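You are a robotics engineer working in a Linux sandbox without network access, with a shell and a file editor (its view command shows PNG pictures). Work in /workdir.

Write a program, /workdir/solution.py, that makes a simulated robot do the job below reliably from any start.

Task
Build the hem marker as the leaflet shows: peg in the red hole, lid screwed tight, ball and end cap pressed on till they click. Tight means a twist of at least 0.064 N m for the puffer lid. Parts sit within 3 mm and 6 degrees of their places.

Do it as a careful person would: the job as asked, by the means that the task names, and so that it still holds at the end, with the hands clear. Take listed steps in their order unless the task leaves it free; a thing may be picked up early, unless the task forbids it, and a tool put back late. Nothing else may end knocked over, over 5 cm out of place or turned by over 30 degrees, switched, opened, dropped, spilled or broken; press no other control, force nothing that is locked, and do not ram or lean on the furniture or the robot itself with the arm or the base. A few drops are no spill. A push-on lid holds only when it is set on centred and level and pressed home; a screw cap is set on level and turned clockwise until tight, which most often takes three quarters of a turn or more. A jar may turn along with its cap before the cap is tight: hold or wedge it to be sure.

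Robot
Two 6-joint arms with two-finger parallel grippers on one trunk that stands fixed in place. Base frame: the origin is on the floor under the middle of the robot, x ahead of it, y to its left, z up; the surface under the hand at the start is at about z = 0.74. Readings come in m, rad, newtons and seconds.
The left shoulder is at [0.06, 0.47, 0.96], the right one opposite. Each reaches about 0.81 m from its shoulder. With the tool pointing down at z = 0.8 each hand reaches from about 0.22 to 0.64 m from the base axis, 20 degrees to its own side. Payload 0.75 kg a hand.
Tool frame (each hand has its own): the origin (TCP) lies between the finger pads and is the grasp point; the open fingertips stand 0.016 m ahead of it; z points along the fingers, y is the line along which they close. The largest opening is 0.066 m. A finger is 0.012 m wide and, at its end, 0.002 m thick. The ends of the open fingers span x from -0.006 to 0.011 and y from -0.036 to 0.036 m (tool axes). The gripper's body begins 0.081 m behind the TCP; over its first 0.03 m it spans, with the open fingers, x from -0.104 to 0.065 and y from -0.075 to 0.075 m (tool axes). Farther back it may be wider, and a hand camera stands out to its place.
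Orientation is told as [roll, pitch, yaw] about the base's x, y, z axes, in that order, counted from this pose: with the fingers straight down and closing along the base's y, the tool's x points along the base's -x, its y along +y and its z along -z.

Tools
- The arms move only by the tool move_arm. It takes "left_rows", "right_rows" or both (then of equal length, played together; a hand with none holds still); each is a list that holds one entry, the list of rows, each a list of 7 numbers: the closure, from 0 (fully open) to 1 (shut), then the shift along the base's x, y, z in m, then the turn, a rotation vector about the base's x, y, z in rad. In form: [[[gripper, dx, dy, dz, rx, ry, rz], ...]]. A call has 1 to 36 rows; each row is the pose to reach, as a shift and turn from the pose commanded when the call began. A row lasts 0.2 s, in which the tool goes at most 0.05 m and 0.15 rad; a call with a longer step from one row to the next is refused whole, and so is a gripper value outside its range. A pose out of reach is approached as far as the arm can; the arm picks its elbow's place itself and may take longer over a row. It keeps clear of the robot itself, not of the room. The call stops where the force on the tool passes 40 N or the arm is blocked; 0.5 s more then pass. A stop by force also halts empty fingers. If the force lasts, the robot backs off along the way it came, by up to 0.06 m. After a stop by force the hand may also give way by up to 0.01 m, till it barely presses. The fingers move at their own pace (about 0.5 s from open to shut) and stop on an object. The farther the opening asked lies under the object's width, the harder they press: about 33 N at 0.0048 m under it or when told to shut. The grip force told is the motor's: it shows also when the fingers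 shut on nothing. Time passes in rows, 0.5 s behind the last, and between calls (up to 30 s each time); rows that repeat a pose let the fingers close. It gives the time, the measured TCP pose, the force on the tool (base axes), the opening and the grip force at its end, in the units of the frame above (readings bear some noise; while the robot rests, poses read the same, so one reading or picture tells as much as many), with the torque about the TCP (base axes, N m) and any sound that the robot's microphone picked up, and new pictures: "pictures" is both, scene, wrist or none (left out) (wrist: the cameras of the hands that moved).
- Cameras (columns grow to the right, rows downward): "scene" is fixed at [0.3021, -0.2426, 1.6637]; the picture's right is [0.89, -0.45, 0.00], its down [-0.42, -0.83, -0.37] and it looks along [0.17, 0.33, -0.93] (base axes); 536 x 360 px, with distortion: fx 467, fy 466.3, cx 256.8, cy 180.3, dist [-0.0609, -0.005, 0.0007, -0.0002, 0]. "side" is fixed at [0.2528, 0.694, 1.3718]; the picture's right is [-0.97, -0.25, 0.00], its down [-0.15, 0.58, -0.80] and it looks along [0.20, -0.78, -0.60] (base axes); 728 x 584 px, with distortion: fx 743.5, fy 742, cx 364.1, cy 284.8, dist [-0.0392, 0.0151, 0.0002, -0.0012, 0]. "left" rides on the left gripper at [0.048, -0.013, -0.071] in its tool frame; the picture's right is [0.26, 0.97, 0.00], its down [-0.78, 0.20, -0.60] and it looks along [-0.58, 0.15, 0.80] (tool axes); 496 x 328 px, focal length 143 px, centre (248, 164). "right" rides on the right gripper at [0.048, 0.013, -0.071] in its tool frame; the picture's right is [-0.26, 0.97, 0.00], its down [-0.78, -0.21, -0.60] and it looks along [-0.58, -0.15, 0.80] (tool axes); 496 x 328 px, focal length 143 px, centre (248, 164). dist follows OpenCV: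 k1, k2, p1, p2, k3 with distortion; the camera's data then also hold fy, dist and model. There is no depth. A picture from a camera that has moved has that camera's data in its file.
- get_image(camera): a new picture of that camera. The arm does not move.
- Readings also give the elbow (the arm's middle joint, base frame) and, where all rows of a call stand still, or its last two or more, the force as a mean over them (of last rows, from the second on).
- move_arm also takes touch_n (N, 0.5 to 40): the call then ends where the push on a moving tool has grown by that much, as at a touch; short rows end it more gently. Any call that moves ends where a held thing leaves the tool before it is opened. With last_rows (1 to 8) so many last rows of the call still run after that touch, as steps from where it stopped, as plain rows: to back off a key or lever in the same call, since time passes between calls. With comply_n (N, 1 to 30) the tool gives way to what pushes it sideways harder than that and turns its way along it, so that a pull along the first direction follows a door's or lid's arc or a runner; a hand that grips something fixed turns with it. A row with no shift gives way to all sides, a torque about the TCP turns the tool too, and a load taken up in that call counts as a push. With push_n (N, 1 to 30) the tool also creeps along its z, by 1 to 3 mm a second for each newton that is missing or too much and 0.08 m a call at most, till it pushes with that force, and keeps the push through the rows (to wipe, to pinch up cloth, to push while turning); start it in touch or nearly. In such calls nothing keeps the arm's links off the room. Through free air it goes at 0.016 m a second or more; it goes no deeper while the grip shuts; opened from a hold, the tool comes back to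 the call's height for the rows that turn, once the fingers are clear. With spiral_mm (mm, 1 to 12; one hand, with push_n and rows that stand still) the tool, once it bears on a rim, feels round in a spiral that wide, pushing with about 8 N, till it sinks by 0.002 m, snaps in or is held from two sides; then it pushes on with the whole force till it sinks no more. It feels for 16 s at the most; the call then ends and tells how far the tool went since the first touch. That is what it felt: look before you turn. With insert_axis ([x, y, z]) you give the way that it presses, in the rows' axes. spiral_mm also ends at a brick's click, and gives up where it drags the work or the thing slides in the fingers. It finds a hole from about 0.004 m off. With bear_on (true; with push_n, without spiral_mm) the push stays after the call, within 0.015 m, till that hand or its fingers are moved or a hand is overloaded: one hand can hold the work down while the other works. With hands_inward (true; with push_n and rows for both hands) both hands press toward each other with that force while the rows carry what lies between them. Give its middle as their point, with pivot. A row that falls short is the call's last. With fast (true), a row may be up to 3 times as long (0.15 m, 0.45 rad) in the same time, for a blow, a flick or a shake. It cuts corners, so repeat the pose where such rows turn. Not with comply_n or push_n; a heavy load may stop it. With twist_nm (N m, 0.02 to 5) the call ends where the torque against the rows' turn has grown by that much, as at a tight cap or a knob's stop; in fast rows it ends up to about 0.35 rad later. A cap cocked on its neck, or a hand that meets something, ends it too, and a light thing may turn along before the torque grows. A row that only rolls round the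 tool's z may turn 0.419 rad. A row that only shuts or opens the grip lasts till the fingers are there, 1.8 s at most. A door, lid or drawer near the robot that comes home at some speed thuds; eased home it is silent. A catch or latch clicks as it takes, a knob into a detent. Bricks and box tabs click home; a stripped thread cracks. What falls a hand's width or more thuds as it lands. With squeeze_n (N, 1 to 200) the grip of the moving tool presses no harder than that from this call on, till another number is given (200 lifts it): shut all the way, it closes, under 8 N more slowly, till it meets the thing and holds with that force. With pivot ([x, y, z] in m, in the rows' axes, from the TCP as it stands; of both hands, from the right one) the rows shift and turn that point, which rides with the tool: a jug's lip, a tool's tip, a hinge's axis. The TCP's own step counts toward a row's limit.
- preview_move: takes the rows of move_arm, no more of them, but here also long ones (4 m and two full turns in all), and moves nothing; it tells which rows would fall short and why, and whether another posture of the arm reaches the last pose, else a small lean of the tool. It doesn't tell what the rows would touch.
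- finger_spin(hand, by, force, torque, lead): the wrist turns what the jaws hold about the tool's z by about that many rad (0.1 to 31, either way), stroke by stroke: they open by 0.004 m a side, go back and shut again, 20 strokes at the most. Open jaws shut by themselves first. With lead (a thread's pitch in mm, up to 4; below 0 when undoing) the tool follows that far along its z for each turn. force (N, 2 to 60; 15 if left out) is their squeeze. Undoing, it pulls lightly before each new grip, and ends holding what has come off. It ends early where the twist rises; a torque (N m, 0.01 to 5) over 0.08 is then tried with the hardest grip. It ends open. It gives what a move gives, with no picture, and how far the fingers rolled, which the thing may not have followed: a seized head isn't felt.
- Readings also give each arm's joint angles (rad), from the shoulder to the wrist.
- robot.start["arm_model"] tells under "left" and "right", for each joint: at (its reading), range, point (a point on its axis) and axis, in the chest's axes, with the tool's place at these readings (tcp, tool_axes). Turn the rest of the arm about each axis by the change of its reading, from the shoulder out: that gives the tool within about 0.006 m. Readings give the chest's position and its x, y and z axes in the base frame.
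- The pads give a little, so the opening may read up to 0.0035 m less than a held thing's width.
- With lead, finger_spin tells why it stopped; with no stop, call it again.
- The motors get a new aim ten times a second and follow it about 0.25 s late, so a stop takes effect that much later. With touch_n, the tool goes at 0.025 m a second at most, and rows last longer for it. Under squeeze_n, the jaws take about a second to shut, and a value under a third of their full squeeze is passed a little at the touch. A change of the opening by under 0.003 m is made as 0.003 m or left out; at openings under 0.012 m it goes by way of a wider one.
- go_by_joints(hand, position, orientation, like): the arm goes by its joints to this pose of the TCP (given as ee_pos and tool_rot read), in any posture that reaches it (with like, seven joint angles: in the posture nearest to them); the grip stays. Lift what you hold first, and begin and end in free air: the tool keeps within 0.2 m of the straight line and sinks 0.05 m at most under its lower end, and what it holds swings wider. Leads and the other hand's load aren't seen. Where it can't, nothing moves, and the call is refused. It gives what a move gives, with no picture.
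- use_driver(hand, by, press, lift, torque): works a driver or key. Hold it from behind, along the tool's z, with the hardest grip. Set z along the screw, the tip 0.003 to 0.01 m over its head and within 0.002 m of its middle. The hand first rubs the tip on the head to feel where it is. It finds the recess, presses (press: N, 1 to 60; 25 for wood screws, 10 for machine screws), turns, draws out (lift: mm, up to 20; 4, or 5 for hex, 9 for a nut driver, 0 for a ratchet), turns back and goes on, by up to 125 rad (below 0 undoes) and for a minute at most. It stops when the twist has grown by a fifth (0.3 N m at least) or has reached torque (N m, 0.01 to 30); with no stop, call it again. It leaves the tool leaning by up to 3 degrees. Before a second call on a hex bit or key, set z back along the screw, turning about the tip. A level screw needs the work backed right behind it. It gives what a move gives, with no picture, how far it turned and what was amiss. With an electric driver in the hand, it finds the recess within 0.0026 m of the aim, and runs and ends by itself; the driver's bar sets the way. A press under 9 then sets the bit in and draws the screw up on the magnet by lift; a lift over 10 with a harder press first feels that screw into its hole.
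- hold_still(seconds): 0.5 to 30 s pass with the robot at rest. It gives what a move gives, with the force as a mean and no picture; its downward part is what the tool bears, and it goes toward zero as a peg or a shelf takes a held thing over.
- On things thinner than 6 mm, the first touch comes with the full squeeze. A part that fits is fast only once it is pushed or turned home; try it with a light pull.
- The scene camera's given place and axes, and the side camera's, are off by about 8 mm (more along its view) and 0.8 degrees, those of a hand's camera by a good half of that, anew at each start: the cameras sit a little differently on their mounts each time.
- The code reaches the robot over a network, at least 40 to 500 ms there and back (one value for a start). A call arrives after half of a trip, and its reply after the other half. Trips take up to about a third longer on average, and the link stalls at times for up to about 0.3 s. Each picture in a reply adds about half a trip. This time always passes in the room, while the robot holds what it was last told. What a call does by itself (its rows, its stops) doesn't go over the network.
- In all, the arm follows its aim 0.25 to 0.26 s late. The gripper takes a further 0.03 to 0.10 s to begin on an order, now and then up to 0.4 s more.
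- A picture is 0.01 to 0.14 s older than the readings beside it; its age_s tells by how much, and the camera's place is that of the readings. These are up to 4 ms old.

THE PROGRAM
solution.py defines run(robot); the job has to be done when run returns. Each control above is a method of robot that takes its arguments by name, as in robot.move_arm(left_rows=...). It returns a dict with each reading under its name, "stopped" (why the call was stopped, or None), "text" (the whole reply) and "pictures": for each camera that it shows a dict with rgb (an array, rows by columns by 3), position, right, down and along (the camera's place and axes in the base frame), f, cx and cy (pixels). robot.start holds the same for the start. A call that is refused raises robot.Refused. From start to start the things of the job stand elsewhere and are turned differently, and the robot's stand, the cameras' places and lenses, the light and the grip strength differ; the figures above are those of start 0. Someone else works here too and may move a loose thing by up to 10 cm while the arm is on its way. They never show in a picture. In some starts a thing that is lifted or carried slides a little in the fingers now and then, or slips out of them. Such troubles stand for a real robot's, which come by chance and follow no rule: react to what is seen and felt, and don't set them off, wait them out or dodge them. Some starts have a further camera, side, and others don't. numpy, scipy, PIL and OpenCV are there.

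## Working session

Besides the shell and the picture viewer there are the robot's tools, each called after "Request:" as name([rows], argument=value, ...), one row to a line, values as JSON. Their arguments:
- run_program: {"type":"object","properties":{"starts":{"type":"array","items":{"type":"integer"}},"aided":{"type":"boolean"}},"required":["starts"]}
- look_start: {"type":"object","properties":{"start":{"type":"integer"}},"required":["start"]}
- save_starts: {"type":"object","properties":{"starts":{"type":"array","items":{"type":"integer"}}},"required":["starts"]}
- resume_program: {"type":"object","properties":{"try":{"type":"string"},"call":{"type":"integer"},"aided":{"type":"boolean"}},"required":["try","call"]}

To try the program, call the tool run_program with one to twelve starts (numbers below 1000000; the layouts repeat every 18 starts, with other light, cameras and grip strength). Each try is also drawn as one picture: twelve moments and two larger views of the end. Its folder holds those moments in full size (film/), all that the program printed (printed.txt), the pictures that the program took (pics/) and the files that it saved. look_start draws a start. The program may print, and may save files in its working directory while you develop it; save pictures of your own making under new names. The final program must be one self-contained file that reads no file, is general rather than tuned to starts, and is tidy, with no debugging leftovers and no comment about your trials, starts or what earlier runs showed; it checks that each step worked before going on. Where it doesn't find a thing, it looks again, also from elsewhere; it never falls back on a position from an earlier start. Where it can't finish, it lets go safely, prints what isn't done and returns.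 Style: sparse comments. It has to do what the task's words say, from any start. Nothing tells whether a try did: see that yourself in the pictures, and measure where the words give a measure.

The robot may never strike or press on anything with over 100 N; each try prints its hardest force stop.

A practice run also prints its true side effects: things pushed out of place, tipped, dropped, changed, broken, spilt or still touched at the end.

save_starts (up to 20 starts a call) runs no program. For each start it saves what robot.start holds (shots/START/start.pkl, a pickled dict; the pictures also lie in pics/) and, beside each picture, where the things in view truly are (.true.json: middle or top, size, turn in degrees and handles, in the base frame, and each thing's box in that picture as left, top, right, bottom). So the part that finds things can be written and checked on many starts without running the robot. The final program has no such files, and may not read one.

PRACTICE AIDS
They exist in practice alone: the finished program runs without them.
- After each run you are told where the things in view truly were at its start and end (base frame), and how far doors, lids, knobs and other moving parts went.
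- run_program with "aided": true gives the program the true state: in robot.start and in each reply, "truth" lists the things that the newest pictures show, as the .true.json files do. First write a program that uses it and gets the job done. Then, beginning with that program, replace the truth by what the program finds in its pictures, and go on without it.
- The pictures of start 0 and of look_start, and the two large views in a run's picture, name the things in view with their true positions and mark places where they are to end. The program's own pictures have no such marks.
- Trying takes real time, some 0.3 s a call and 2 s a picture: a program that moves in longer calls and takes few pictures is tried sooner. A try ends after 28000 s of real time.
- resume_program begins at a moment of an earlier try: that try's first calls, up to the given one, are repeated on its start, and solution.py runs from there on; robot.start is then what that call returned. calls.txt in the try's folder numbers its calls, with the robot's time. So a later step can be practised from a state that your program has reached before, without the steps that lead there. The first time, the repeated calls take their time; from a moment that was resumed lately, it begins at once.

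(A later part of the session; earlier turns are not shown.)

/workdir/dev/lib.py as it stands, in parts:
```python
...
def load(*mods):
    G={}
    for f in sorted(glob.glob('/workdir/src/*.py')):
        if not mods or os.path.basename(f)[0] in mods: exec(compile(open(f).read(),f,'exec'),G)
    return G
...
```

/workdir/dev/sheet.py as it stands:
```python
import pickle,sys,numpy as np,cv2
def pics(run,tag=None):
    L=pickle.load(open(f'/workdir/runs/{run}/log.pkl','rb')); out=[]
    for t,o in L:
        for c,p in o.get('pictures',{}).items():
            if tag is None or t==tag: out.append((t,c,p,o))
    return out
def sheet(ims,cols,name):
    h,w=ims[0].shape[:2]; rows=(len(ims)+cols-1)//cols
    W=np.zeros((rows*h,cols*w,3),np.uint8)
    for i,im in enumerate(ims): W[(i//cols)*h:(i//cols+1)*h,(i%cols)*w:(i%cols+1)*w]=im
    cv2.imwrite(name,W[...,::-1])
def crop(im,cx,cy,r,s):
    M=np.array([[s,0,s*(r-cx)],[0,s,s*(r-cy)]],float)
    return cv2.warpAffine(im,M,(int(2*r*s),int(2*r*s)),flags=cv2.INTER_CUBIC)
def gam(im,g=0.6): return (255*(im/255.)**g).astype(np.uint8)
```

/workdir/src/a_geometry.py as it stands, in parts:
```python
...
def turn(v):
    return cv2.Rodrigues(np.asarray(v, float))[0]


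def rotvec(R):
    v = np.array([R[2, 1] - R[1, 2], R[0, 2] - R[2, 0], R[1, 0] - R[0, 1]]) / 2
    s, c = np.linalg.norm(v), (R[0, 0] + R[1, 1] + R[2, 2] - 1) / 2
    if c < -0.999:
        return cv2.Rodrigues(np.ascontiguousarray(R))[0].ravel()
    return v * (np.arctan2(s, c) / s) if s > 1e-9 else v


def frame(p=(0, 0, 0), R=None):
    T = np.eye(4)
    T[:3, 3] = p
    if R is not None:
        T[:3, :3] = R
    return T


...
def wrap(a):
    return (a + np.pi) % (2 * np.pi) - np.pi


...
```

View /workdir/v/a.png

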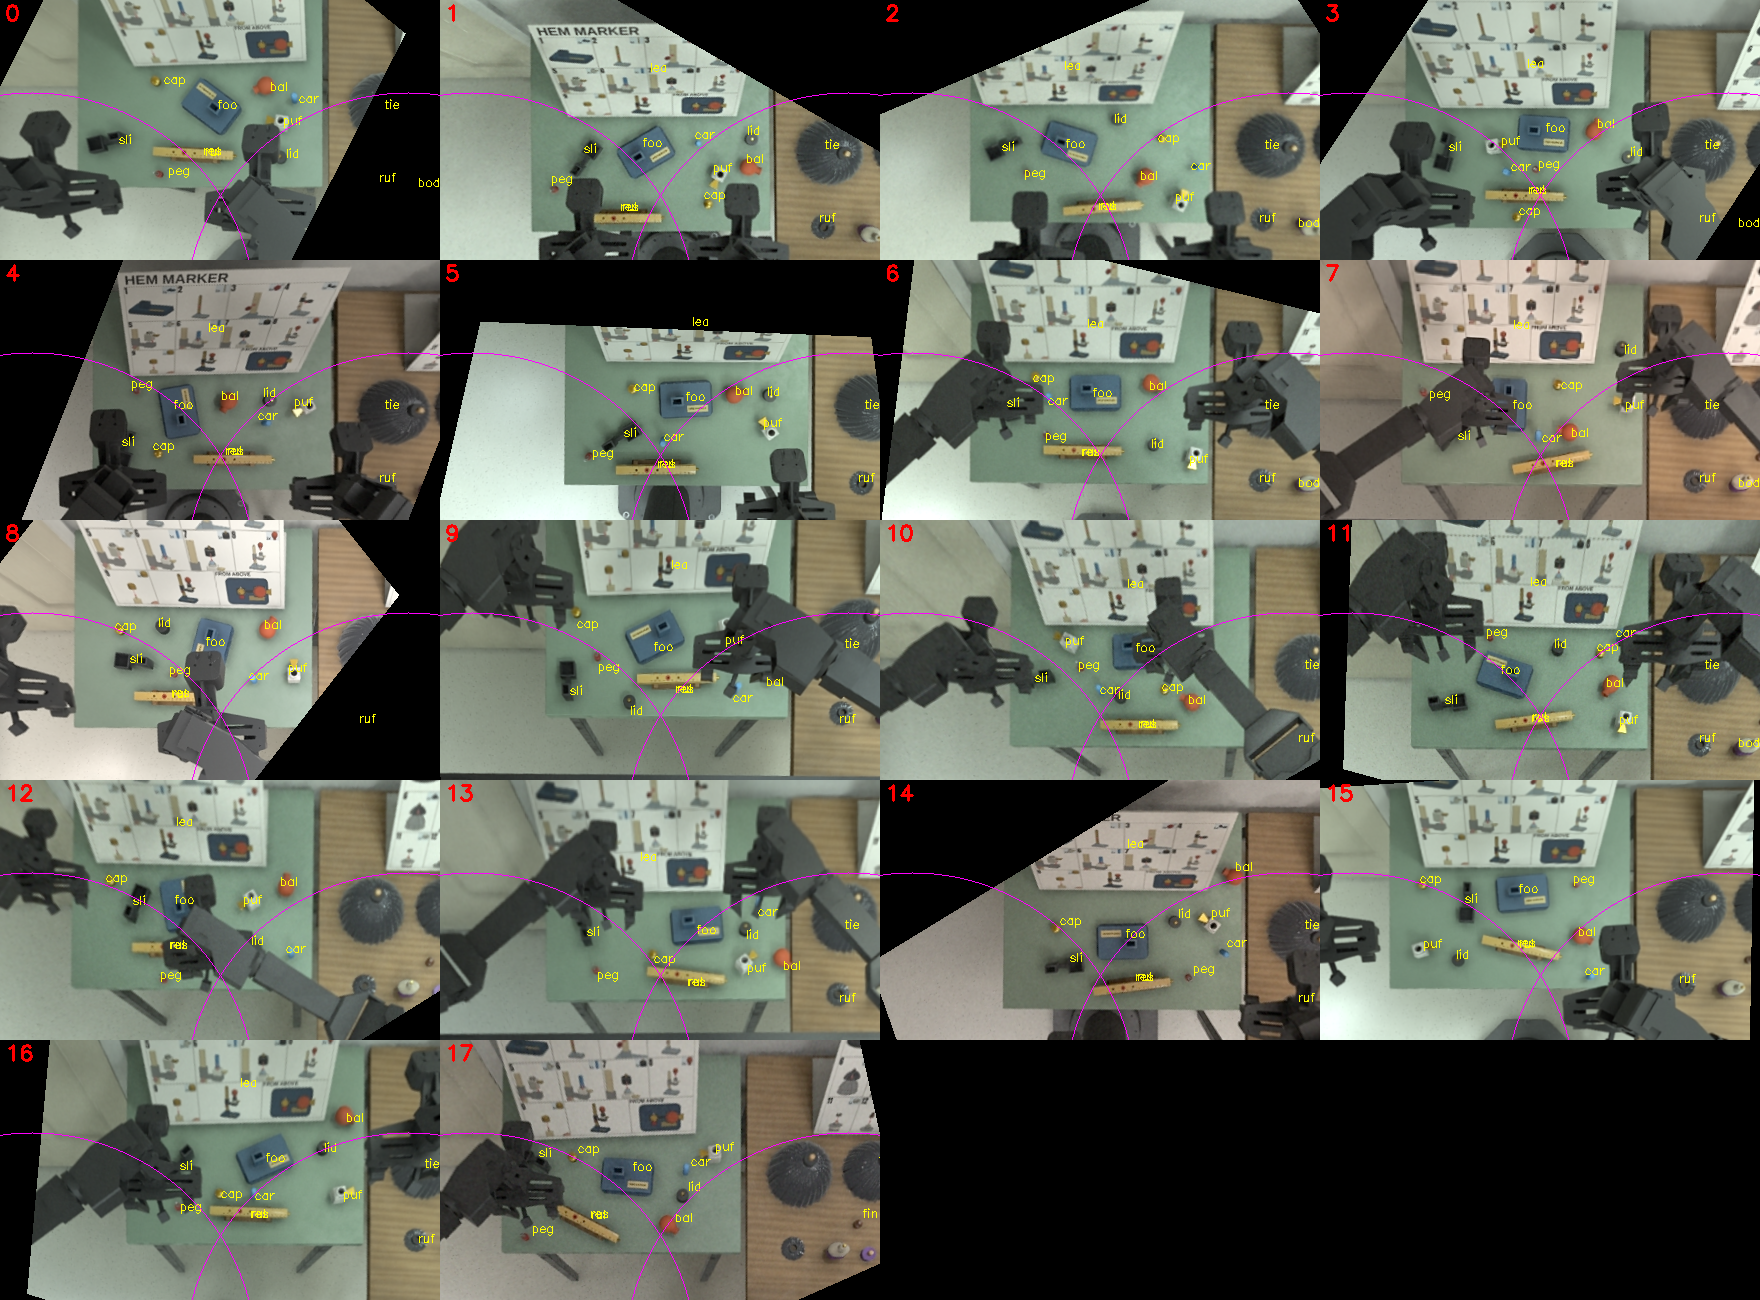

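```bash
cd /workdir; cat > src/d_kinematics.py <<'E'


# ---------------------------------------------------------------- kinematics

JOINTS = [0, 1, 3, 4, 5, 6]
JOINT_AXES = (2, 1, 1, 0, 1, 0)
DOWN = np.diag([-1., 1., -1.])
FLANGE = frame(R=np.array([[0., 0, 1], [0, 1, 0], [-1, 0, 0]]))


def about(axis, angle):
    """Poses that turn by each angle about a coordinate axis."""
    angle = np.asarray(angle, float)
    T = np.zeros(angle.shape + (4, 4))
    i, j = (axis + 1) % 3, (axis + 2) % 3
    T[..., axis, axis] = T[..., 3, 3] = 1
    T[..., i, i] = T[..., j, j] = np.cos(angle)
    T[..., j, i] = np.sin(angle)
    T[..., i, j] = -T[..., j, i]
    return T


def read_pose(reply, side):
    roll, pitch, yaw = reply[side + '_tool_rot']
    return frame(reply[side + '_ee_pos'], (about(2, yaw) @ about(1, pitch) @ about(0, roll))[:3, :3] @ DOWN)


class Kinematics:
    """An arm as its motors report it. Angles: azimuth, shoulder, elbow, forearm roll, wrist bend, hand roll."""

    def __init__(self, start, side):
        model, chest = start['arm_model'][side], np.round(start['chest position'], 2)
        point = np.array(model['point'])[JOINTS] + chest
        tool = frame(np.array(model['tcp']) + chest, np.array(model['tool_axes']).T)
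        self.shoulder = point[1]
        self.upper, self.fore, self.hand = np.linalg.norm(np.diff([*point[[1, 2, 4]], tool[:3, 3]], axis=0), axis=1)
        at = np.array(model['at'])[JOINTS]
        q = self.solve(tool)[0]
        if at[4] < 0:
            q = self.flipped(q)
        self.sign = np.sign((self.axes(self.links(q)) * np.array(model['axis'])[JOINTS]).sum(1))
        self.zero = wrap(q - self.sign * at)
        self.limits = np.sort(self.zero + self.sign * np.array(model['range'])[JOINTS].T, axis=0)

    @staticmethod
    def flipped(q):
        return np.r_[q[:3], wrap(q[3] + np.pi), -q[4], wrap(q[5] + np.pi)]

    def links(self, q):
        """The frames of the six links and of the tool."""
        q = np.asarray(q, float)
        T, out = frame(self.shoulder), []
        for k, length in enumerate((0, 0, self.upper, 0, self.fore, 0)):
            T = T @ frame((length, 0, 0)) @ about(JOINT_AXES[k], q[..., k])
            out.append(T)
        return np.stack(out + [T @ frame((self.hand, 0, 0)) @ FLANGE], -3)

    def tool(self, q):
        return self.links(q)[..., 6, :, :]

    @staticmethod
    def axes(links):
        return links[range(6), :3, JOINT_AXES]

    def jacobian(self, q):
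        links = self.links(q)
        axes = self.axes(links)
        return np.vstack([np.cross(axes, links[6, :3, 3] - links[:6, :3, 3]).T, axes.T])

    def solve(self, T):
        """Angles for tool poses, elbow up and wrist bent forward, and the wrist's distance from the shoulder."""
        d = T[..., :3, 3] - self.hand * T[..., :3, 2] - self.shoulder
        a, b, r = self.upper, self.fore, np.linalg.norm(d, axis=-1)
        azimuth = np.arctan2(d[..., 1], d[..., 0])
        shoulder = -np.arcsin(d[..., 2] / r) - np.arccos(np.clip((a * a + r * r - b * b) / (2 * a * r), -1, 1))
        elbow = np.arccos(np.clip((r * r - a * a - b * b) / (2 * a * b), -1, 1))
        M = about(1, -shoulder - elbow) @ about(2, -azimuth) @ T @ FLANGE.T
        return np.stack([azimuth, shoulder, elbow, np.arctan2(M[..., 1, 0], -M[..., 2, 0]),
                         np.arccos(np.clip(M[..., 0, 0], -1, 1)), np.arctan2(M[..., 0, 1], M[..., 0, 2])], -1), r

    def read(self, reply, side):
        told = self.zero + self.sign * np.array(reply[side + '_joint angles'])[JOINTS]
        q = self.solve(read_pose(reply, side))[0]
        return told if told[4] < 0.05 else told + wrap(q - told)
E
cat > dev/build.py <<'E'
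import glob,sys,os
mods=sys.argv[1] if len(sys.argv)>1 else None
src=''.join(open(f).read() for f in sorted(glob.glob('/workdir/src/*.py')) if not mods or mods=='all' or os.path.basename(f)[0] in mods)
for extra in sys.argv[2:]: src+='\n\n'+open(extra).read()
open('/workdir/solution.py','w').write(src); print(src.count('\n'),'lines')
E
cat > dev/x_fric.py <<'E'
import pickle
def run(robot):
    rng=np.random.default_rng(int(abs(robot.start['left_ee_pos'][0])*1e4)); S=('left','right'); K={s:Kinematics(robot.start,s) for s in S}
    cmd={s:K[s].read(robot.start,s) for s in S}; log=[('start',dict(cmd),{k:v for k,v in robot.start.items() if k not in('pictures','truth')})]
    def send(goal,tag,hold=2,n=None):
        if n is None: n=max(int(np.ceil(np.abs(goal[s]-cmd[s]).sum()/0.13+0.01)) for s in S); n=max(n,int(max(np.abs(goal[s]-cmd[s])[:3].sum() for s in S)/0.06)+1)
        if n>33:
            send({s:(goal[s]+cmd[s])/2 for s in S},'mid'); return send(goal,tag,hold)
        rows={}
        for s in S:
            T0=K[s].tool(cmd[s]); Ts=K[s].tool(np.linspace(cmd[s],goal[s],n+1)[1:])
            r=[[0.]+list(map(float,T[:3,3]-T0[:3,3]))+list(map(float,rotvec(T[:3,:3]@T0[:3,:3].T))) for T in Ts]; rows[s+'_rows']=[r+[r[-1]]*hold]
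        o=robot.move_arm(**rows); cmd.update(goal); log.append((tag,dict(cmd),o))
        if o['stopped'] or 'reach' in o['text']: print(tag,o['stopped'],o['text'][:300])
    for k in range(9):
        goal={}
        for s in S:
            sg=1 if s=='left' else -1
            while 1:
                p=[rng.uniform(0.33,0.55),sg*rng.uniform(0.17,0.3),rng.uniform(0.96,1.02)]
                T=frame(p,turn(rng.normal(0,0.35,3)*[1,1,0]+[-0.3*sg,-0.2,0])@turn([0,0,rng.uniform(-2,2)])@DOWN); q,r=K[s].solve(T)
                if r<0.575 and r>(0.3 if k%2 else 0.48) and 0.35<q[4]<1.9 and abs(q[3])<1.6 and abs(q[5])<2.4 and T[2,2]<-0.7: break
            goal[s]=q
        send(goal,'big')
        for j in range(8):
            amp=np.array([6,18,16,8,8,12])*1e-3
            send({s:goal[s]+(-1)**j*rng.choice([1,1,1,-1],6)*(amp+rng.uniform(0,0.012,6)) for s in S},'small',hold=(0,2,2,4)[j%4],n=1)
        send(dict(cmd),'still',hold=4,n=1)
    pickle.dump(log,open('log.pkl','wb'))
E
cd dev; cat > t.py <<'E'
from lib import *
G=load('a','d'); globals().update({k:v for k,v in G.items() if k[0]!='_'})
for i in (0,3,17):
    st=pickle.load(open(f'/workdir/shots/{i}/start.pkl','rb'))
    for s in('left','right'):
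        K=Kinematics(st,s); q=K.read(st,s); told=K.zero+K.sign*np.array(st[s+'_joint angles'])[JOINTS]
        print(q,(q-told)*1e3,gap(K.tool(q),read_pose(st,s))*1e3,K.sign,K.zero)
print(K.limits,K.upper,K.fore,K.hand,K.shoulder)
E
python3 t.py; python3 build.py ad x_fric.py
```

```text
[-0.91 -1.06  1.08 -0.    1.57 -0.91] [ 1.14 -0.53  0.77 -1.26 -2.1   1.09] [ 0. -0.  0.  0. -0.  0.] [-1.  1.  1. -1.  1. -1.] [-0.   -1.38 -0.19  0.   -0.   -0.  ]
[ 0.88 -1.26  1.28 -0.    1.57  0.87] [ 0.27 -0.61  0.4  -0.57 -1.52 -0.53] [ 0.  0. -0. -0. -0. -0.] [1. 1. 1. 1. 1. 1.] [ 0.   -1.38 -0.2  -0.   -0.    0.  ]
[-0.91 -1.06  0.97  0.    1.68 -0.91] [-0.34  0.52 -1.55  1.43 -0.12 -1.48] [-0.  0.  0. -0.  0.  0.] [-1.  1.  1. -1.  1. -1.] [ 0.   -1.37 -0.2   0.   -0.   -0.  ]
[ 0.71 -1.23  1.2   0.    1.62  0.71] [-0.65 -0.17  0.65  0.49 -0.59  0.6 ] [ 0.  0.  0. -0. -0. -0.] [1. 1. 1. 1. 1. 1.] [ 0.   -1.38 -0.2  -0.   -0.    0.  ]
[-0.7  -1.26  1.45 -0.    1.4  -0.7 ] [-0.15  0.7   0.17  1.18  0.91 -0.19] [-0.  0. -0.  0. -0.  0.] [-1.  1.  1. -1.  1. -1.] [-0.   -1.38 -0.2   0.   -0.   -0.  ]
[-0.6  -0.96  1.19 -0.    1.36 -0.59] [0.61 0.8  0.33 1.1  0.78 0.1 ] [-0.  0.  0.  0. -0.  0.] [1. 1. 1. 1. 1. 1.] [-0.   -1.37 -0.2   0.   -0.    0.  ]
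[[-3.05 -3.19 -0.16 -3.05 -1.83 -3.05]
 [ 3.05 -0.15  2.91  3.05  2.2   3.05]] 0.3058991990836196 0.2999371434150829 0.1997282904347804 [ 0.06 -0.47  0.96]
275 lines
```

Request:
run_program(starts=[0,1,2,4])

```text
start 0: the program crashed; ended at 119 s after 64 calls; force stops 0; side effects: none; picture: runs/007_start0/film.png
truly, at the start (base frame, m): marker foot middle [0.58, 0.006, 0.76], turned 53.0 degrees; marker rule middle [0.462, 0.04, 0.76], turned 177.0 degrees; height peg middle [0.415, 0.131, 0.761], turned -68.0 degrees; marker slider middle [0.492, 0.254, 0.761], turned 103.0 degrees; chalk puffer middle [0.538, -0.156, 0.762], turned 80.0 degrees; chalk cartridge middle [0.595, -0.197, 0.762], turned -84.0 degrees; puffer lid middle [0.455, -0.163, 0.754], turned -57.0 degrees; puffer ball middle [0.624, -0.123, 0.759], turned 22.0 degrees; end cap middle [0.641, 0.141, 0.748], turned 65.0 degrees; rule rest middle [0.463, 0.044, 0.747], turned -93.0 degrees; neck ruff middle [0.395, -0.395, 0.745], turned 90.0 degrees; model bodice middle [0.384, -0.495, 0.78], turned -90.0 degrees; largest tulle tier middle [0.58, -0.41, 0.796], turned 90.0 degrees
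truly, at the end (base frame, m): marker foot middle [0.58, 0.006, 0.76], turned 53.0 degrees; marker rule middle [0.462, 0.04, 0.76], turned 177.0 degrees; height peg middle [0.415, 0.131, 0.761], turned -68.0 degrees; marker slider middle [0.492, 0.254, 0.761], turned 103.0 degrees; chalk puffer middle [0.538, -0.156, 0.762], turned 80.0 degrees; chalk cartridge middle [0.595, -0.197, 0.762], turned -84.0 degrees; puffer lid middle [0.455, -0.163, 0.754], turned -57.0 degrees; puffer ball middle [0.624, -0.123, 0.759], turned 22.0 degrees; end cap middle [0.641, 0.141, 0.748], turned 65.0 degrees; largest tulle tier middle [0.58, -0.41, 0.796], turned 90.0 degrees; rule rest middle [0.463, 0.044, 0.747], turned -93.0 degrees; hem marker leaflet middle [0.782, -0.013, 0.873], turned -88.0 degrees; neck ruff middle [0.395, -0.395, 0.745], turned 90.0 degrees; model bodice middle [0.384, -0.495, 0.78], turned -90.0 degrees
Traceback (most recent call last):
  File "solution.py", line 273, in run
    send({s:goal[s]+(-1)**j*rng.choice([1,1,1,-1],6)*(amp+rng.uniform(0,0.012,6)) for s in S},'small',hold=(0,2,2,4)[j%4],n=1)
    ~~~~^^^^^^^^^^^^^^^^^^^^^^^^^^^^^^^^^^^^^^^^^^^^^^^^^^^^^^^^^^^^^^^^^^^^^^^^^^^^^^^^^^^^^^^^^^^^^^^^^^^^^^^^^^^^^^^^^^^^^^
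  File "solution.py", line 259, in send
    o=robot.move_arm(**rows); cmd.update(goal); log.append((tag,dict(cmd),o))
Refused: row 1 steps farther than a row can; nothing moved

start 1: the program crashed; ended at 98 s after 56 calls; force stops 0; side effects: none; picture: runs/007_start1/film.png
truly, at the start (base frame, m): marker foot middle [0.484, 0.044, 0.76], turned -60.0 degrees; marker rule middle [0.324, 0.097, 0.76], turned -180.0 degrees; height peg middle [0.393, 0.273, 0.761], turned 26.0 degrees; marker slider middle [0.469, 0.192, 0.761], turned -35.0 degrees; chalk puffer middle [0.421, -0.132, 0.762], turned 152.0 degrees; chalk cartridge middle [0.505, -0.085, 0.762], turned 79.0 degrees; puffer lid middle [0.514, -0.217, 0.754], turned -175.0 degrees; puffer ball middle [0.444, -0.213, 0.759], turned 160.0 degrees; end cap middle [0.355, -0.109, 0.748], turned -77.0 degrees; rule rest middle [0.324, 0.101, 0.747], turned -90.0 degrees; hem marker leaflet middle [0.67, 0.027, 0.873], turned -90.0 degrees; neck ruff middle [0.295, -0.395, 0.745], turned 90.0 degrees; largest tulle tier middle [0.48, -0.41, 0.796], turned 90.0 degrees
truly, at the end (base frame, m): marker foot middle [0.484, 0.044, 0.76], turned -60.0 degrees; marker rule middle [0.324, 0.097, 0.76], turned -180.0 degrees; height peg middle [0.393, 0.273, 0.761], turned 26.0 degrees; marker slider middle [0.469, 0.192, 0.761], turned -35.0 degrees; chalk puffer middle [0.421, -0.132, 0.762], turned 152.0 degrees; chalk cartridge middle [0.505, -0.085, 0.762], turned 79.0 degrees; puffer lid middle [0.514, -0.217, 0.754], turned -175.0 degrees; puffer ball middle [0.444, -0.213, 0.759], turned 160.0 degrees; end cap middle [0.355, -0.109, 0.748], turned -77.0 degrees;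 rule rest middle [0.324, 0.101, 0.747], turned -90.0 degrees; largest tulle tier middle [0.48, -0.41, 0.796], turned 90.0 degrees; hem marker leaflet middle [0.67, 0.027, 0.873], turned -90.0 degrees; neck ruff middle [0.295, -0.395, 0.745], turned 90.0 degrees; model bodice middle [0.284, -0.495, 0.78], turned -90.0 degrees
truly, parts that move: door lever turns from 0 (shut) to 40 (open) degrees: -0 at the start, -0 to -0 on the way, -0 at the end
Traceback (most recent call last):
  File "solution.py", line 273, in run
    send({s:goal[s]+(-1)**j*rng.choice([1,1,1,-1],6)*(amp+rng.uniform(0,0.012,6)) for s in S},'small',hold=(0,2,2,4)[j%4],n=1)
    ~~~~^^^^^^^^^^^^^^^^^^^^^^^^^^^^^^^^^^^^^^^^^^^^^^^^^^^^^^^^^^^^^^^^^^^^^^^^^^^^^^^^^^^^^^^^^^^^^^^^^^^^^^^^^^^^^^^^^^^^^^
  File "solution.py", line 259, in send
    o=robot.move_arm(**rows); cmd.update(goal); log.append((tag,dict(cmd),o))
Refused: row 1 steps farther than a row can; nothing moved

start 2: the program ran to its end; ended at 166 s after 91 calls; force stops 0; side effects: none; picture: runs/007_start2/film.png
truly, at the start (base frame, m): marker foot middle [0.482, 0.087, 0.76], turned -107.0 degrees; marker rule middle [0.327, 0.002, 0.76], turned -175.0 degrees; height peg middle [0.409, 0.191, 0.761], turned -67.0 degrees; marker slider middle [0.473, 0.246, 0.761], turned 116.0 degrees; chalk puffer middle [0.349, -0.185, 0.762], turned -25.0 degrees; chalk cartridge middle [0.427, -0.226, 0.762], turned 79.0 degrees; puffer lid middle [0.543, -0.033, 0.754], turned 116.0 degrees; puffer ball middle [0.4, -0.098, 0.759], turned 49.0 degrees; end cap middle [0.497, -0.144, 0.748], turned 81.0 degrees; rule rest middle [0.327, 0.006, 0.747], turned -85.0 degrees; neck ruff middle [0.295,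 -0.395, 0.745], turned 90.0 degrees; largest tulle tier middle [0.48, -0.41, 0.796], turned 90.0 degrees; hem marker leaflet middle [0.677, 0.091, 0.873], turned -89.0 degrees; model bodice middle [0.284, -0.495, 0.78], turned -90.0 degrees
truly, at the end (base frame, m): marker foot middle [0.482, 0.087, 0.76], turned -107.0 degrees; marker rule middle [0.327, 0.002, 0.76], turned -175.0 degrees; height peg middle [0.409, 0.191, 0.761], turned -67.0 degrees; marker slider middle [0.473, 0.246, 0.761], turned 116.0 degrees; chalk puffer middle [0.349, -0.185, 0.762], turned -25.0 degrees; chalk cartridge middle [0.427, -0.226, 0.762], turned 79.0 degrees; puffer lid middle [0.543, -0.033, 0.754], turned 116.0 degrees; puffer ball middle [0.4, -0.098, 0.759], turned 49.0 degrees; end cap middle [0.497, -0.144, 0.748], turned 81.0 degrees; hem marker leaflet middle [0.677, 0.091, 0.873], turned -89.0 degrees; largest tulle tier middle [0.48, -0.41, 0.796], turned 90.0 degrees; rule rest middle [0.327, 0.006, 0.747], turned -85.0 degrees; neck ruff middle [0.295, -0.395, 0.745], turned 90.0 degrees; door lever middle [0.822, 0.511, 1.021], turned to -0.0 degrees (shut 0.0, open 40.0); model bodice middle [0.284, -0.495, 0.78], turned -90.0 degrees
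truly, parts that move: door lever turns from 0 (shut) to 40 (open) degrees: -0 at the start, -0 to -0 on the way, -0 at the end

start 4: the program crashed; ended at 33 s after 19 calls; force stops 0; side effects: none; picture: runs/007_start4/film.png
truly, at the start (base frame, m): marker foot middle [0.48, 0.117, 0.76], turned 10.0 degrees; marker rule middle [0.363, -0.016, 0.76], turned -180.0 degrees; height peg middle [0.531, 0.224, 0.761], turned 34.0 degrees; marker slider middle [0.387, 0.247, 0.761], turned 163.0 degrees; chalk puffer middle [0.487, -0.183, 0.762], turned 120.0 degrees; chalk cartridge middle [0.452, -0.094, 0.762], turned 157.0 degrees; puffer lid middle [0.508, -0.106, 0.754], turned 177.0 degrees; puffer ball middle [0.501, -0.001, 0.759], turned 59.0 degrees; end cap middle [0.376, 0.169, 0.748], turned 27.0 degrees; rule rest middle [0.363, -0.012, 0.747], turned -90.0 degrees; neck ruff middle [0.295, -0.395, 0.745], turned 90.0 degrees; largest tulle tier middle [0.48, -0.41, 0.796], turned 90.0 degrees; hem marker leaflet middle [0.67, 0.032, 0.873], turned -89.0 degrees
truly, at the end (base frame, m): marker foot middle [0.48, 0.117, 0.76], turned 10.0 degrees; marker rule middle [0.363, -0.016, 0.76], turned -180.0 degrees; height peg middle [0.531, 0.224, 0.761], turned 34.0 degrees; marker slider middle [0.387, 0.247, 0.761], turned 163.0 degrees; chalk puffer middle [0.487, -0.183, 0.762], turned 120.0 degrees; chalk cartridge middle [0.452, -0.094, 0.762], turned 157.0 degrees; puffer lid middle [0.508, -0.106, 0.754], turned 177.0 degrees; puffer ball middle [0.501, -0.001, 0.759], turned 59.0 degrees; end cap middle [0.376, 0.169, 0.748], turned 27.0 degrees; largest tulle tier middle [0.48, -0.41, 0.796], turned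 90.0 degrees; neck ruff middle [0.295, -0.395, 0.745], turned 90.0 degrees; hem marker leaflet middle [0.67, 0.032, 0.873], turned -89.0 degrees; model bodice middle [0.284, -0.495, 0.78], turned -90.0 degrees; rule rest middle [0.363, -0.012, 0.747], turned -90.0 degrees; neck finial middle [0.355, -0.555, 0.753], turned 90.0 degrees; large tulle tier middle [0.49, -0.595, 0.786], turned 90.0 degrees
Traceback (most recent call last):
  File "solution.py", line 273, in run
    send({s:goal[s]+(-1)**j*rng.choice([1,1,1,-1],6)*(amp+rng.uniform(0,0.012,6)) for s in S},'small',hold=(0,2,2,4)[j%4],n=1)
    ~~~~^^^^^^^^^^^^^^^^^^^^^^^^^^^^^^^^^^^^^^^^^^^^^^^^^^^^^^^^^^^^^^^^^^^^^^^^^^^^^^^^^^^^^^^^^^^^^^^^^^^^^^^^^^^^^^^^^^^^^^
  File "solution.py", line 259, in send
    o=robot.move_arm(**rows); cmd.update(goal); log.append((tag,dict(cmd),o))
Refused: row 1 steps farther than a row can; nothing moved
```

```bash
cd /workdir/dev; cat > fric.py <<'E'
from lib import *
G=load('a','d'); globals().update({k:v for k,v in G.items() if k[0]!='_'})
L=pickle.load(open(f'/workdir/runs/{sys.argv[1]}/log.pkl','rb')); st=L[0][2]
print(L[3][2]['text']); print(L[3][2].keys())
for s in('left','right'):
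    K=Kinematics(st,s); R=[]
    for tag,cmd,o in L:
        q=K.read(o,s); w=np.r_[o[s+'_wrist_force'],o[s+'_wrist_torque']]; R.append((tag,cmd[s],q,K.jacobian(q).T@w))
    if s=='left':
      for i in range(1,32): print(R[i][0][:5].ljust(5),'dq',((R[i][2]-R[i-1][2])*1e3).clip(-99,99).round(),'e',((R[i][1]-R[i][2])*1e3).round(1),'u',R[i][3])
E
python3 fric.py 007_start2
```

```text
clock: 6.9
left_ee_pos: [0.4841, 0.2745, 0.9812]
left_tool_rot: [-0.01, -0.204, 1.838]
left_wrist_force: [-3.6, 2.2, -2.6]
left_mean force: [-2.51, 1.56, -2.32]
left_wrist_torque: [-0.04, -0.03, -0.04]
left_width: 0.066
left_grasp_force: 0.1
left_joint angles: [0.497, 0.487, 0.0, 1.152, -0.155, 1.637, 2.334]
left_elbow: [0.2301, 0.3778, 1.1971]
right_ee_pos: [0.4759, -0.2525, 0.9666]
right_tool_rot: [-0.283, -0.073, 0.381]
right_wrist_force: [0.7, 0.7, -1.9]
right_mean force: [0.0, 0.47, -2.35]
right_wrist_torque: [-0.06, -0.03, -0.05]
right_width: 0.066
right_grasp_force: 0.1
right_joint angles: [0.606, 0.393, 0.0, 1.367, -0.297, 1.384, 0.291]
right_elbow: [0.2002, -0.3731, 1.214]
left joints allow a turn about the tool's z of: [5.236, -0.698]
right joints allow a turn about the tool's z of: [2.618, -3.316]
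chest position: [-0.0001, -0.0001, 0.9599]
chest axes: [[1.0, 0.0, 0.0], [0.0, 1.0, 0.0], [0.0, 0.0, 1.0]]
dict_keys(['stopped', 'text', 'clock', 'left_ee_pos', 'left_tool_rot', 'left_wrist_force', 'left_mean force', 'left_wrist_torque', 'left_width', 'left_grasp_force', 'left_joint angles', 'left_elbow', 'right_ee_pos', 'right_tool_rot', 'right_wrist_force', 'right_mean force', 'right_wrist_torque', 'right_width', 'right_grasp_force', 'right_joint angles', 'right_elbow', "left joints allow a turn about the tool's z of", "right joints allow a turn about the tool's z of", 'chest position', 'chest axes', 'pictures'])
big   dq [ 99.  99. -89.  99. -49. -99.] e [ 14.9  -0.3  -2.6 -19.8 -16.5  -1.6] u [ 0.04  0.11  1.23 -0.06  1.02  0.07]
small dq [ 18.  -4.   9.   9. -15.   5.] e [ 13.5 -25.7  15.2 -18.1 -17.9  11.4] u [-0.06 -0.07 -1.87  0.05 -1.53 -0.06]
small dq [-21.  -1. -44. -26.  43. -30.] e [  8.5 -19.   10.5 -20.4 -28.6   3.8] u [ 0.19  1.08  1.57 -0.06  0.71  0.03]
small dq [ 19.  28.  45.  30. -17.  35.] e [ 12.   -0.9  14.8 -14.7 -18.7   9.4] u [ 0.32 -1.2  -0.8   0.19  0.04 -0.04]
small dq [  0. -14. -42.   6. -18. -33.] e [ 15.7 -30.    5.4 -18.9 -22.7  -0.1] u [-0.43  1.29  0.96 -0.32  0.09  0.08]
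small dq [-25.  -5.  -2.  -4.  24.  -2.] e [  9.6 -32.3   7.5 -25.6 -17.4   6.3] u [ 0.17  1.02  0.21  0.15 -0.43  0.05]
small dq [ 23.  -3.   1. -24. -25.   1.] e [ 14.9 -25.5   5.9 -20.4 -22.7   8.2] u [-0.3   0.64 -0.06 -0.14 -0.38 -0.01]
small dq [ 0.  0. 32. 22. 21. 25.] e [ 13.7 -25.3  15.1 -19.8 -18.    9.5] u [-0.48 -0.61 -1.94 -0.05 -1.35 -0.04]
small dq [-20.  21. -15. -24. -29.   8.] e [  6.2   0.3  -5.4 -24.6 -15.4  10.6] u [ 0.27  0.44  1.64 -0.04  1.19 -0.05]
still dq [-0.  1. -2. -0.  1.  0.] e [  6.3  -0.7  -3.3 -24.6 -16.4  10.6] u [ 0.43  0.57  1.8   0.06  1.25 -0.04]
big   dq [-99. -99.  99.  47. -99.  99.] e [-12.9 -14.    5.1  22.7  -6.5 -11.9] u [-0.58  0.04 -1.9  -0.11 -1.45 -0.05]
small dq [10. -2. 29. 10. 11. 23.] e [ -7.2   7.6   2.6  28.3   0.6 -21.1] u [-0.43 -0.87 -1.04 -0.09 -0.4  -0.01]
small dq [-21. -25.  -0. -21. -21. -29.] e [-14.2 -13.6  -4.4  20.2  -8.9 -26.1] u [-0.21  0.58 -0.27 -0.03 -0.46  0.04]
small dq [-0. 23. -2. 26. -6. 24.] e [ -8.    7.9  -3.5  26.2  -9.1 -17.1] u [-0.06 -0.24  0.8  -0.21  0.77 -0.1 ]
small dq [ -7.   2. -32. -27.   0. -24.] e [-12.4   7.9 -10.8  20.5  -6.5 -22.5] u [0.55 0.3  1.4  0.16 0.96 0.09]
small dq [ 17. -18.  20.  27.  35.  30.] e [ -3.3 -15.7  12.   23.7  -6.3 -13.2] u [-0.19 -0.05 -1.74  0.03 -1.33 -0.06]
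small dq [ -4.  -2. -22.  -7. -30. -30.] e [-18.9 -11.6  -7.6  24.6 -14.  -27. ] u [0.21 0.93 0.72 0.09 0.14 0.05]
small dq [-1. 25. 35.  8.  2. 28.] e [-15.9   9.3   5.3  20.5  -6.2 -16.2] u [ 0.26 -1.29 -1.05  0.17 -0.17 -0.05]
small dq [ -1. -28. -40. -10.  -2. -21.] e [-17.8 -17.   -0.8  28.2  -8.3 -26.9] u [-0.01  0.96  0.14  0.03 -0.3   0.03]
still dq [-0. -1.  1. -0. -1. -0.] e [-17.7 -15.7  -1.4  28.2  -7.  -26.5] u [ 0.25  0.62 -0.36  0.19 -0.52  0.04]
big   dq [ 99.  74. -99. -99.  99. -99.] e [  2.3   8.4 -13.4   0.5   1.6  -2.7] u [-0.84  0.38  1.8   0.03  1.19  0.06]
small dq [ 9. -4. 17.  4.  7.  7.] e [  1.4 -11.5  -2.1   7.4   8.4  12.5] u [ 0.19 -0.19 -1.78 -0.26 -1.35 -0.01]
small dq [-17.  -4. -35. -22.  10. -32.] e [ -6.9  -9.1 -13.6  -1.   -1.6   7. ] u [-0.04  1.25  0.99  0.29  0.06  0.07]
small dq [ 14.  27.  -2.  36. -35.  -3.] e [  3.8  15.  -12.2   1.7   3.5   1.4] u [-0.36  0.25  1.07 -0.    0.68  0.06]
small dq [-13. -29.  39.   0.   1.  -3.] e [-6.2 -5.8 -6.3 -0.1  9.1  7.2] u [ 0.59 -0.27 -2.03 -0.09 -1.46 -0.01]
small dq [20. -1.  1. -7. 22. 36.] e [-0.3 -4.5 -7.6  4.9  6.   4. ] u [ 0.1   0.16 -1.28 -0.12 -1.14 -0.05]
small dq [-13.   0. -35.  -1. -10.   1.] e [ -9.   -2.2 -16.    4.6  -0.8   7.3] u [ 0.18  0.81  1.52  0.34  0.82 -0.03]
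small dq [  5.  33.  30.   4.  13. -33.] e [ 4.8 12.2 -6.1  1.   4.6  3. ] u [-0.21 -0.1   0.59  0.04  0.52  0.03]
small dq [  1. -25. -36. -36.   5.   2.] e [  2.9 -18.3  -7.8   2.5   2.9   6.3] u [ 0.21  0.93  0.03  0.17 -0.47  0.02]
still dq [ 0.  0. -2.  0.  2. -0.] e [  2.5 -18.7  -5.9   2.5   1.3   6.4] u [ 0.24  0.89 -0.16  0.19 -0.57 -0.01]
big   dq [ 38. -71.  99. -14. -99. -99.] e [  5.2 -12.7   4.   -7.7  -3.3   3.2] u [ 0.29  0.01 -1.45  0.01 -1.    0.11]
```

```bash
cd /workdir; cat > dev/x_fric.py <<'E'
import pickle
def run(robot):
    rng=np.random.default_rng(int(abs(robot.start['left_ee_pos'][0])*1e4)); S=('left','right'); K={s:Kinematics(robot.start,s) for s in S}
    cmd={}; log=[('start',{s:K[s].read(robot.start,s) for s in S},{k:v for k,v in robot.start.items() if k not in('pictures','truth')})]
    for s in S:
        p=[0.35,0.25 if s=='left' else -0.25,1.0]; o=robot.go_by_joints(hand=s,position=p,orientation=[0,0,0]); cmd[s]=K[s].solve(frame(p,DOWN))[0]
    print(o['text'][:200]); log.append(('go',dict(cmd),o))
    def play(path,tag):
        rows={}
        for s in S:
            T0=K[s].tool(cmd[s]); Ts=K[s].tool(path[s]); cmd[s]=path[s][-1]
            rows[s+'_rows']=[[[0.]+list(map(float,T[:3,3]-T0[:3,3]))+list(map(float,rotvec(T[:3,:3]@T0[:3,:3].T))) for T in Ts]]
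        o=robot.move_arm(**rows); log.append((tag,dict(cmd),o))
        if o['stopped'] or 'reach' in o['text']: print(tag,o['stopped'],o['text'][:300])
    def send(goal,tag,n=None,hold=1):
        if n is None: n=max(max(int(np.abs(goal[s]-cmd[s]).sum()/0.09),int(np.abs(goal[s]-cmd[s])[:3].sum()/0.04)) for s in S)+3
        if n>33:
            send({s:(goal[s]+cmd[s])/2 for s in S},'mid'); return send(goal,tag)
        t=np.arange(1,n+1)/n; t=np.r_[1-(1-t)**2 if n<6 else t*t*(3-2*t),np.ones(hold)]
        play({s:cmd[s]+np.outer(t,goal[s]-cmd[s]) for s in S},tag)
    try:
      for k in range(10):
        goal={}
        for s in S:
            sg=1 if s=='left' else -1
            while 1:
                p=[rng.uniform(0.33,0.55),sg*rng.uniform(0.17,0.3),rng.uniform(0.96,1.02)]
                T=frame(p,turn(rng.normal(0,0.35,3)*[1,1,0]+[-0.3*sg,-0.2,0])@turn([0,0,rng.uniform(-2,2)])@DOWN); q,r=K[s].solve(T)
                if r<0.575 and r>(0.3 if k%3==1 else 0.5) and 0.35<q[4]<1.9 and abs(q[3])<1.6 and abs(q[5])<2.4 and T[2,2]<-0.7: break
            goal[s]=q
        send(goal,'big')
        sign={s:rng.choice([1,-1],6) for s in S}
        for j in range(4):
            amp=np.array([5,15,13,6,6,10])*1e-3
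            send({s:goal[s]+(-1)**j*sign[s]*(amp+rng.uniform(0.001,0.008,6)) for s in S},'small',n=5,hold=1)
            if j>=2: send({s:cmd[s]+(-1)**j*sign[s]*rng.uniform(0.0005,0.003,6) for s in S},'inc',n=2,hold=1)
        send(dict(cmd),'still',hold=4,n=1)
    except robot.Refused as e: print(e)
    pickle.dump(log,open('log.pkl','wb'))
E
python3 dev/build.py ad dev/x_fric.py
```

```text
285 lines
```

Request:
run_program(starts=[1,4])

```text
start 1: the program ran to its end; ended at 221 s after 91 calls; force stops 0; side effects: none; picture: runs/008_start1/film.png
truly, at the start (base frame, m): marker foot middle [0.484, 0.044, 0.76], turned -60.0 degrees; marker rule middle [0.324, 0.097, 0.76], turned -180.0 degrees; height peg middle [0.393, 0.273, 0.761], turned 26.0 degrees; marker slider middle [0.469, 0.192, 0.761], turned -35.0 degrees; chalk puffer middle [0.421, -0.132, 0.762], turned 152.0 degrees; chalk cartridge middle [0.505, -0.085, 0.762], turned 79.0 degrees; puffer lid middle [0.514, -0.217, 0.754], turned -175.0 degrees; puffer ball middle [0.444, -0.213, 0.759], turned 160.0 degrees; end cap middle [0.355, -0.109, 0.748], turned -77.0 degrees; rule rest middle [0.324, 0.101, 0.747], turned -90.0 degrees; hem marker leaflet middle [0.67, 0.027, 0.873], turned -90.0 degrees; neck ruff middle [0.295, -0.395, 0.745], turned 90.0 degrees; largest tulle tier middle [0.48, -0.41, 0.796], turned 90.0 degrees
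truly, at the end (base frame, m): marker foot middle [0.484, 0.044, 0.76], turned -60.0 degrees; marker rule middle [0.324, 0.097, 0.76], turned -180.0 degrees; height peg middle [0.393, 0.273, 0.761], turned 26.0 degrees; marker slider middle [0.469, 0.192, 0.761], turned -35.0 degrees; chalk puffer middle [0.421, -0.132, 0.762], turned 152.0 degrees; chalk cartridge middle [0.505, -0.085, 0.762], turned 79.0 degrees; puffer lid middle [0.514, -0.217, 0.754], turned -175.0 degrees; puffer ball middle [0.444, -0.213, 0.759], turned 160.0 degrees; end cap middle [0.355, -0.109, 0.748], turned -77.0 degrees; largest tulle tier middle [0.48, -0.41, 0.796], turned 90.0 degrees; hem marker leaflet middle [0.67, 0.027, 0.873], turned -90.0 degrees; rule rest middle [0.324, 0.101, 0.747], turned -90.0 degrees; neck ruff middle [0.295, -0.395, 0.745], turned 90.0 degrees; model bodice middle [0.284, -0.495, 0.78], turned -90.0 degrees; large tulle tier middle [0.49, -0.595, 0.786], turned 90.0 degrees; neck finial middle [0.355, -0.555, 0.753], turned 90.0 degrees
truly, parts that move: door lever turns from 0 (shut) to 40 (open) degrees: -0 at the start, -0 to -0 on the way, -0 at the end
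clock: 2.7
left_ee_pos: [0.3489, 0.2487, 0.9911]
left_tool_rot: [0.017, 0.023, 0.004]
left_wrist_force: [3.5, -3.4, 0.4]
left_wrist_torque: [-0.01, 0.06, 0.06]
left_width: 0.066
left_grasp_force: 0.1

start 4: the program ran to its end; ended at 235 s after 91 calls; force stops 0; side effects: none; picture: runs/008_start4/film.png
truly, at the start (base frame, m): marker foot middle [0.48, 0.117, 0.76], turned 10.0 degrees; marker rule middle [0.363, -0.016, 0.76], turned -180.0 degrees; height peg middle [0.531, 0.224, 0.761], turned 34.0 degrees; marker slider middle [0.387, 0.247, 0.761], turned 163.0 degrees; chalk puffer middle [0.487, -0.183, 0.762], turned 120.0 degrees; chalk cartridge middle [0.452, -0.094, 0.762], turned 157.0 degrees; puffer lid middle [0.508, -0.106, 0.754], turned 177.0 degrees; puffer ball middle [0.501, -0.001, 0.759], turned 59.0 degrees; end cap middle [0.376, 0.169, 0.748], turned 27.0 degrees; rule rest middle [0.363, -0.012, 0.747], turned -90.0 degrees; neck ruff middle [0.295, -0.395, 0.745], turned 90.0 degrees; largest tulle tier middle [0.48, -0.41, 0.796], turned 90.0 degrees; hem marker leaflet middle [0.67, 0.032, 0.873], turned -89.0 degrees
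truly, at the end (base frame, m): marker foot middle [0.48, 0.117, 0.76], turned 10.0 degrees; marker rule middle [0.363, -0.016, 0.76], turned -180.0 degrees; height peg middle [0.531, 0.224, 0.761], turned 34.0 degrees; marker slider middle [0.387, 0.247, 0.761], turned 163.0 degrees; chalk puffer middle [0.487, -0.183, 0.762], turned 120.0 degrees; chalk cartridge middle [0.452, -0.094, 0.762], turned 157.0 degrees; puffer lid middle [0.508, -0.106, 0.754], turned 177.0 degrees; puffer ball middle [0.501, -0.001, 0.759], turned 59.0 degrees; end cap middle [0.376, 0.169, 0.748], turned 27.0 degrees; largest tulle tier middle [0.48, -0.41, 0.796], turned 90.0 degrees; hem marker leaflet middle [0.67, 0.032, 0.873], turned -89.0 degrees; rule rest middle [0.363, -0.012, 0.747], turned -90.0 degrees; neck ruff middle [0.295, -0.395, 0.745], turned 90.0 degrees; model bodice middle [0.284, -0.495, 0.78], turned -90.0 degrees; door lever middle [0.822, 0.511, 1.021], turned to -0.0 degrees (shut 0.0, open 40.0); neck finial middle [0.355, -0.555, 0.753], turned 90.0 degrees
truly, parts that move: door lever turns from 0 (shut) to 40 (open) degrees: -0 at the start, -0 to -0 on the way, -0 at the end
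clock: 2.6
left_ee_pos: [0.3487, 0.2483, 0.9911]
left_tool_rot: [0.016, 0.024, -0.003]
left_wrist_force: [3.4, -3.0, 0.2]
left_wrist_torque: [0.05, 0.06, 0.07]
left_width: 0.066
left_grasp_force: 0.1
```

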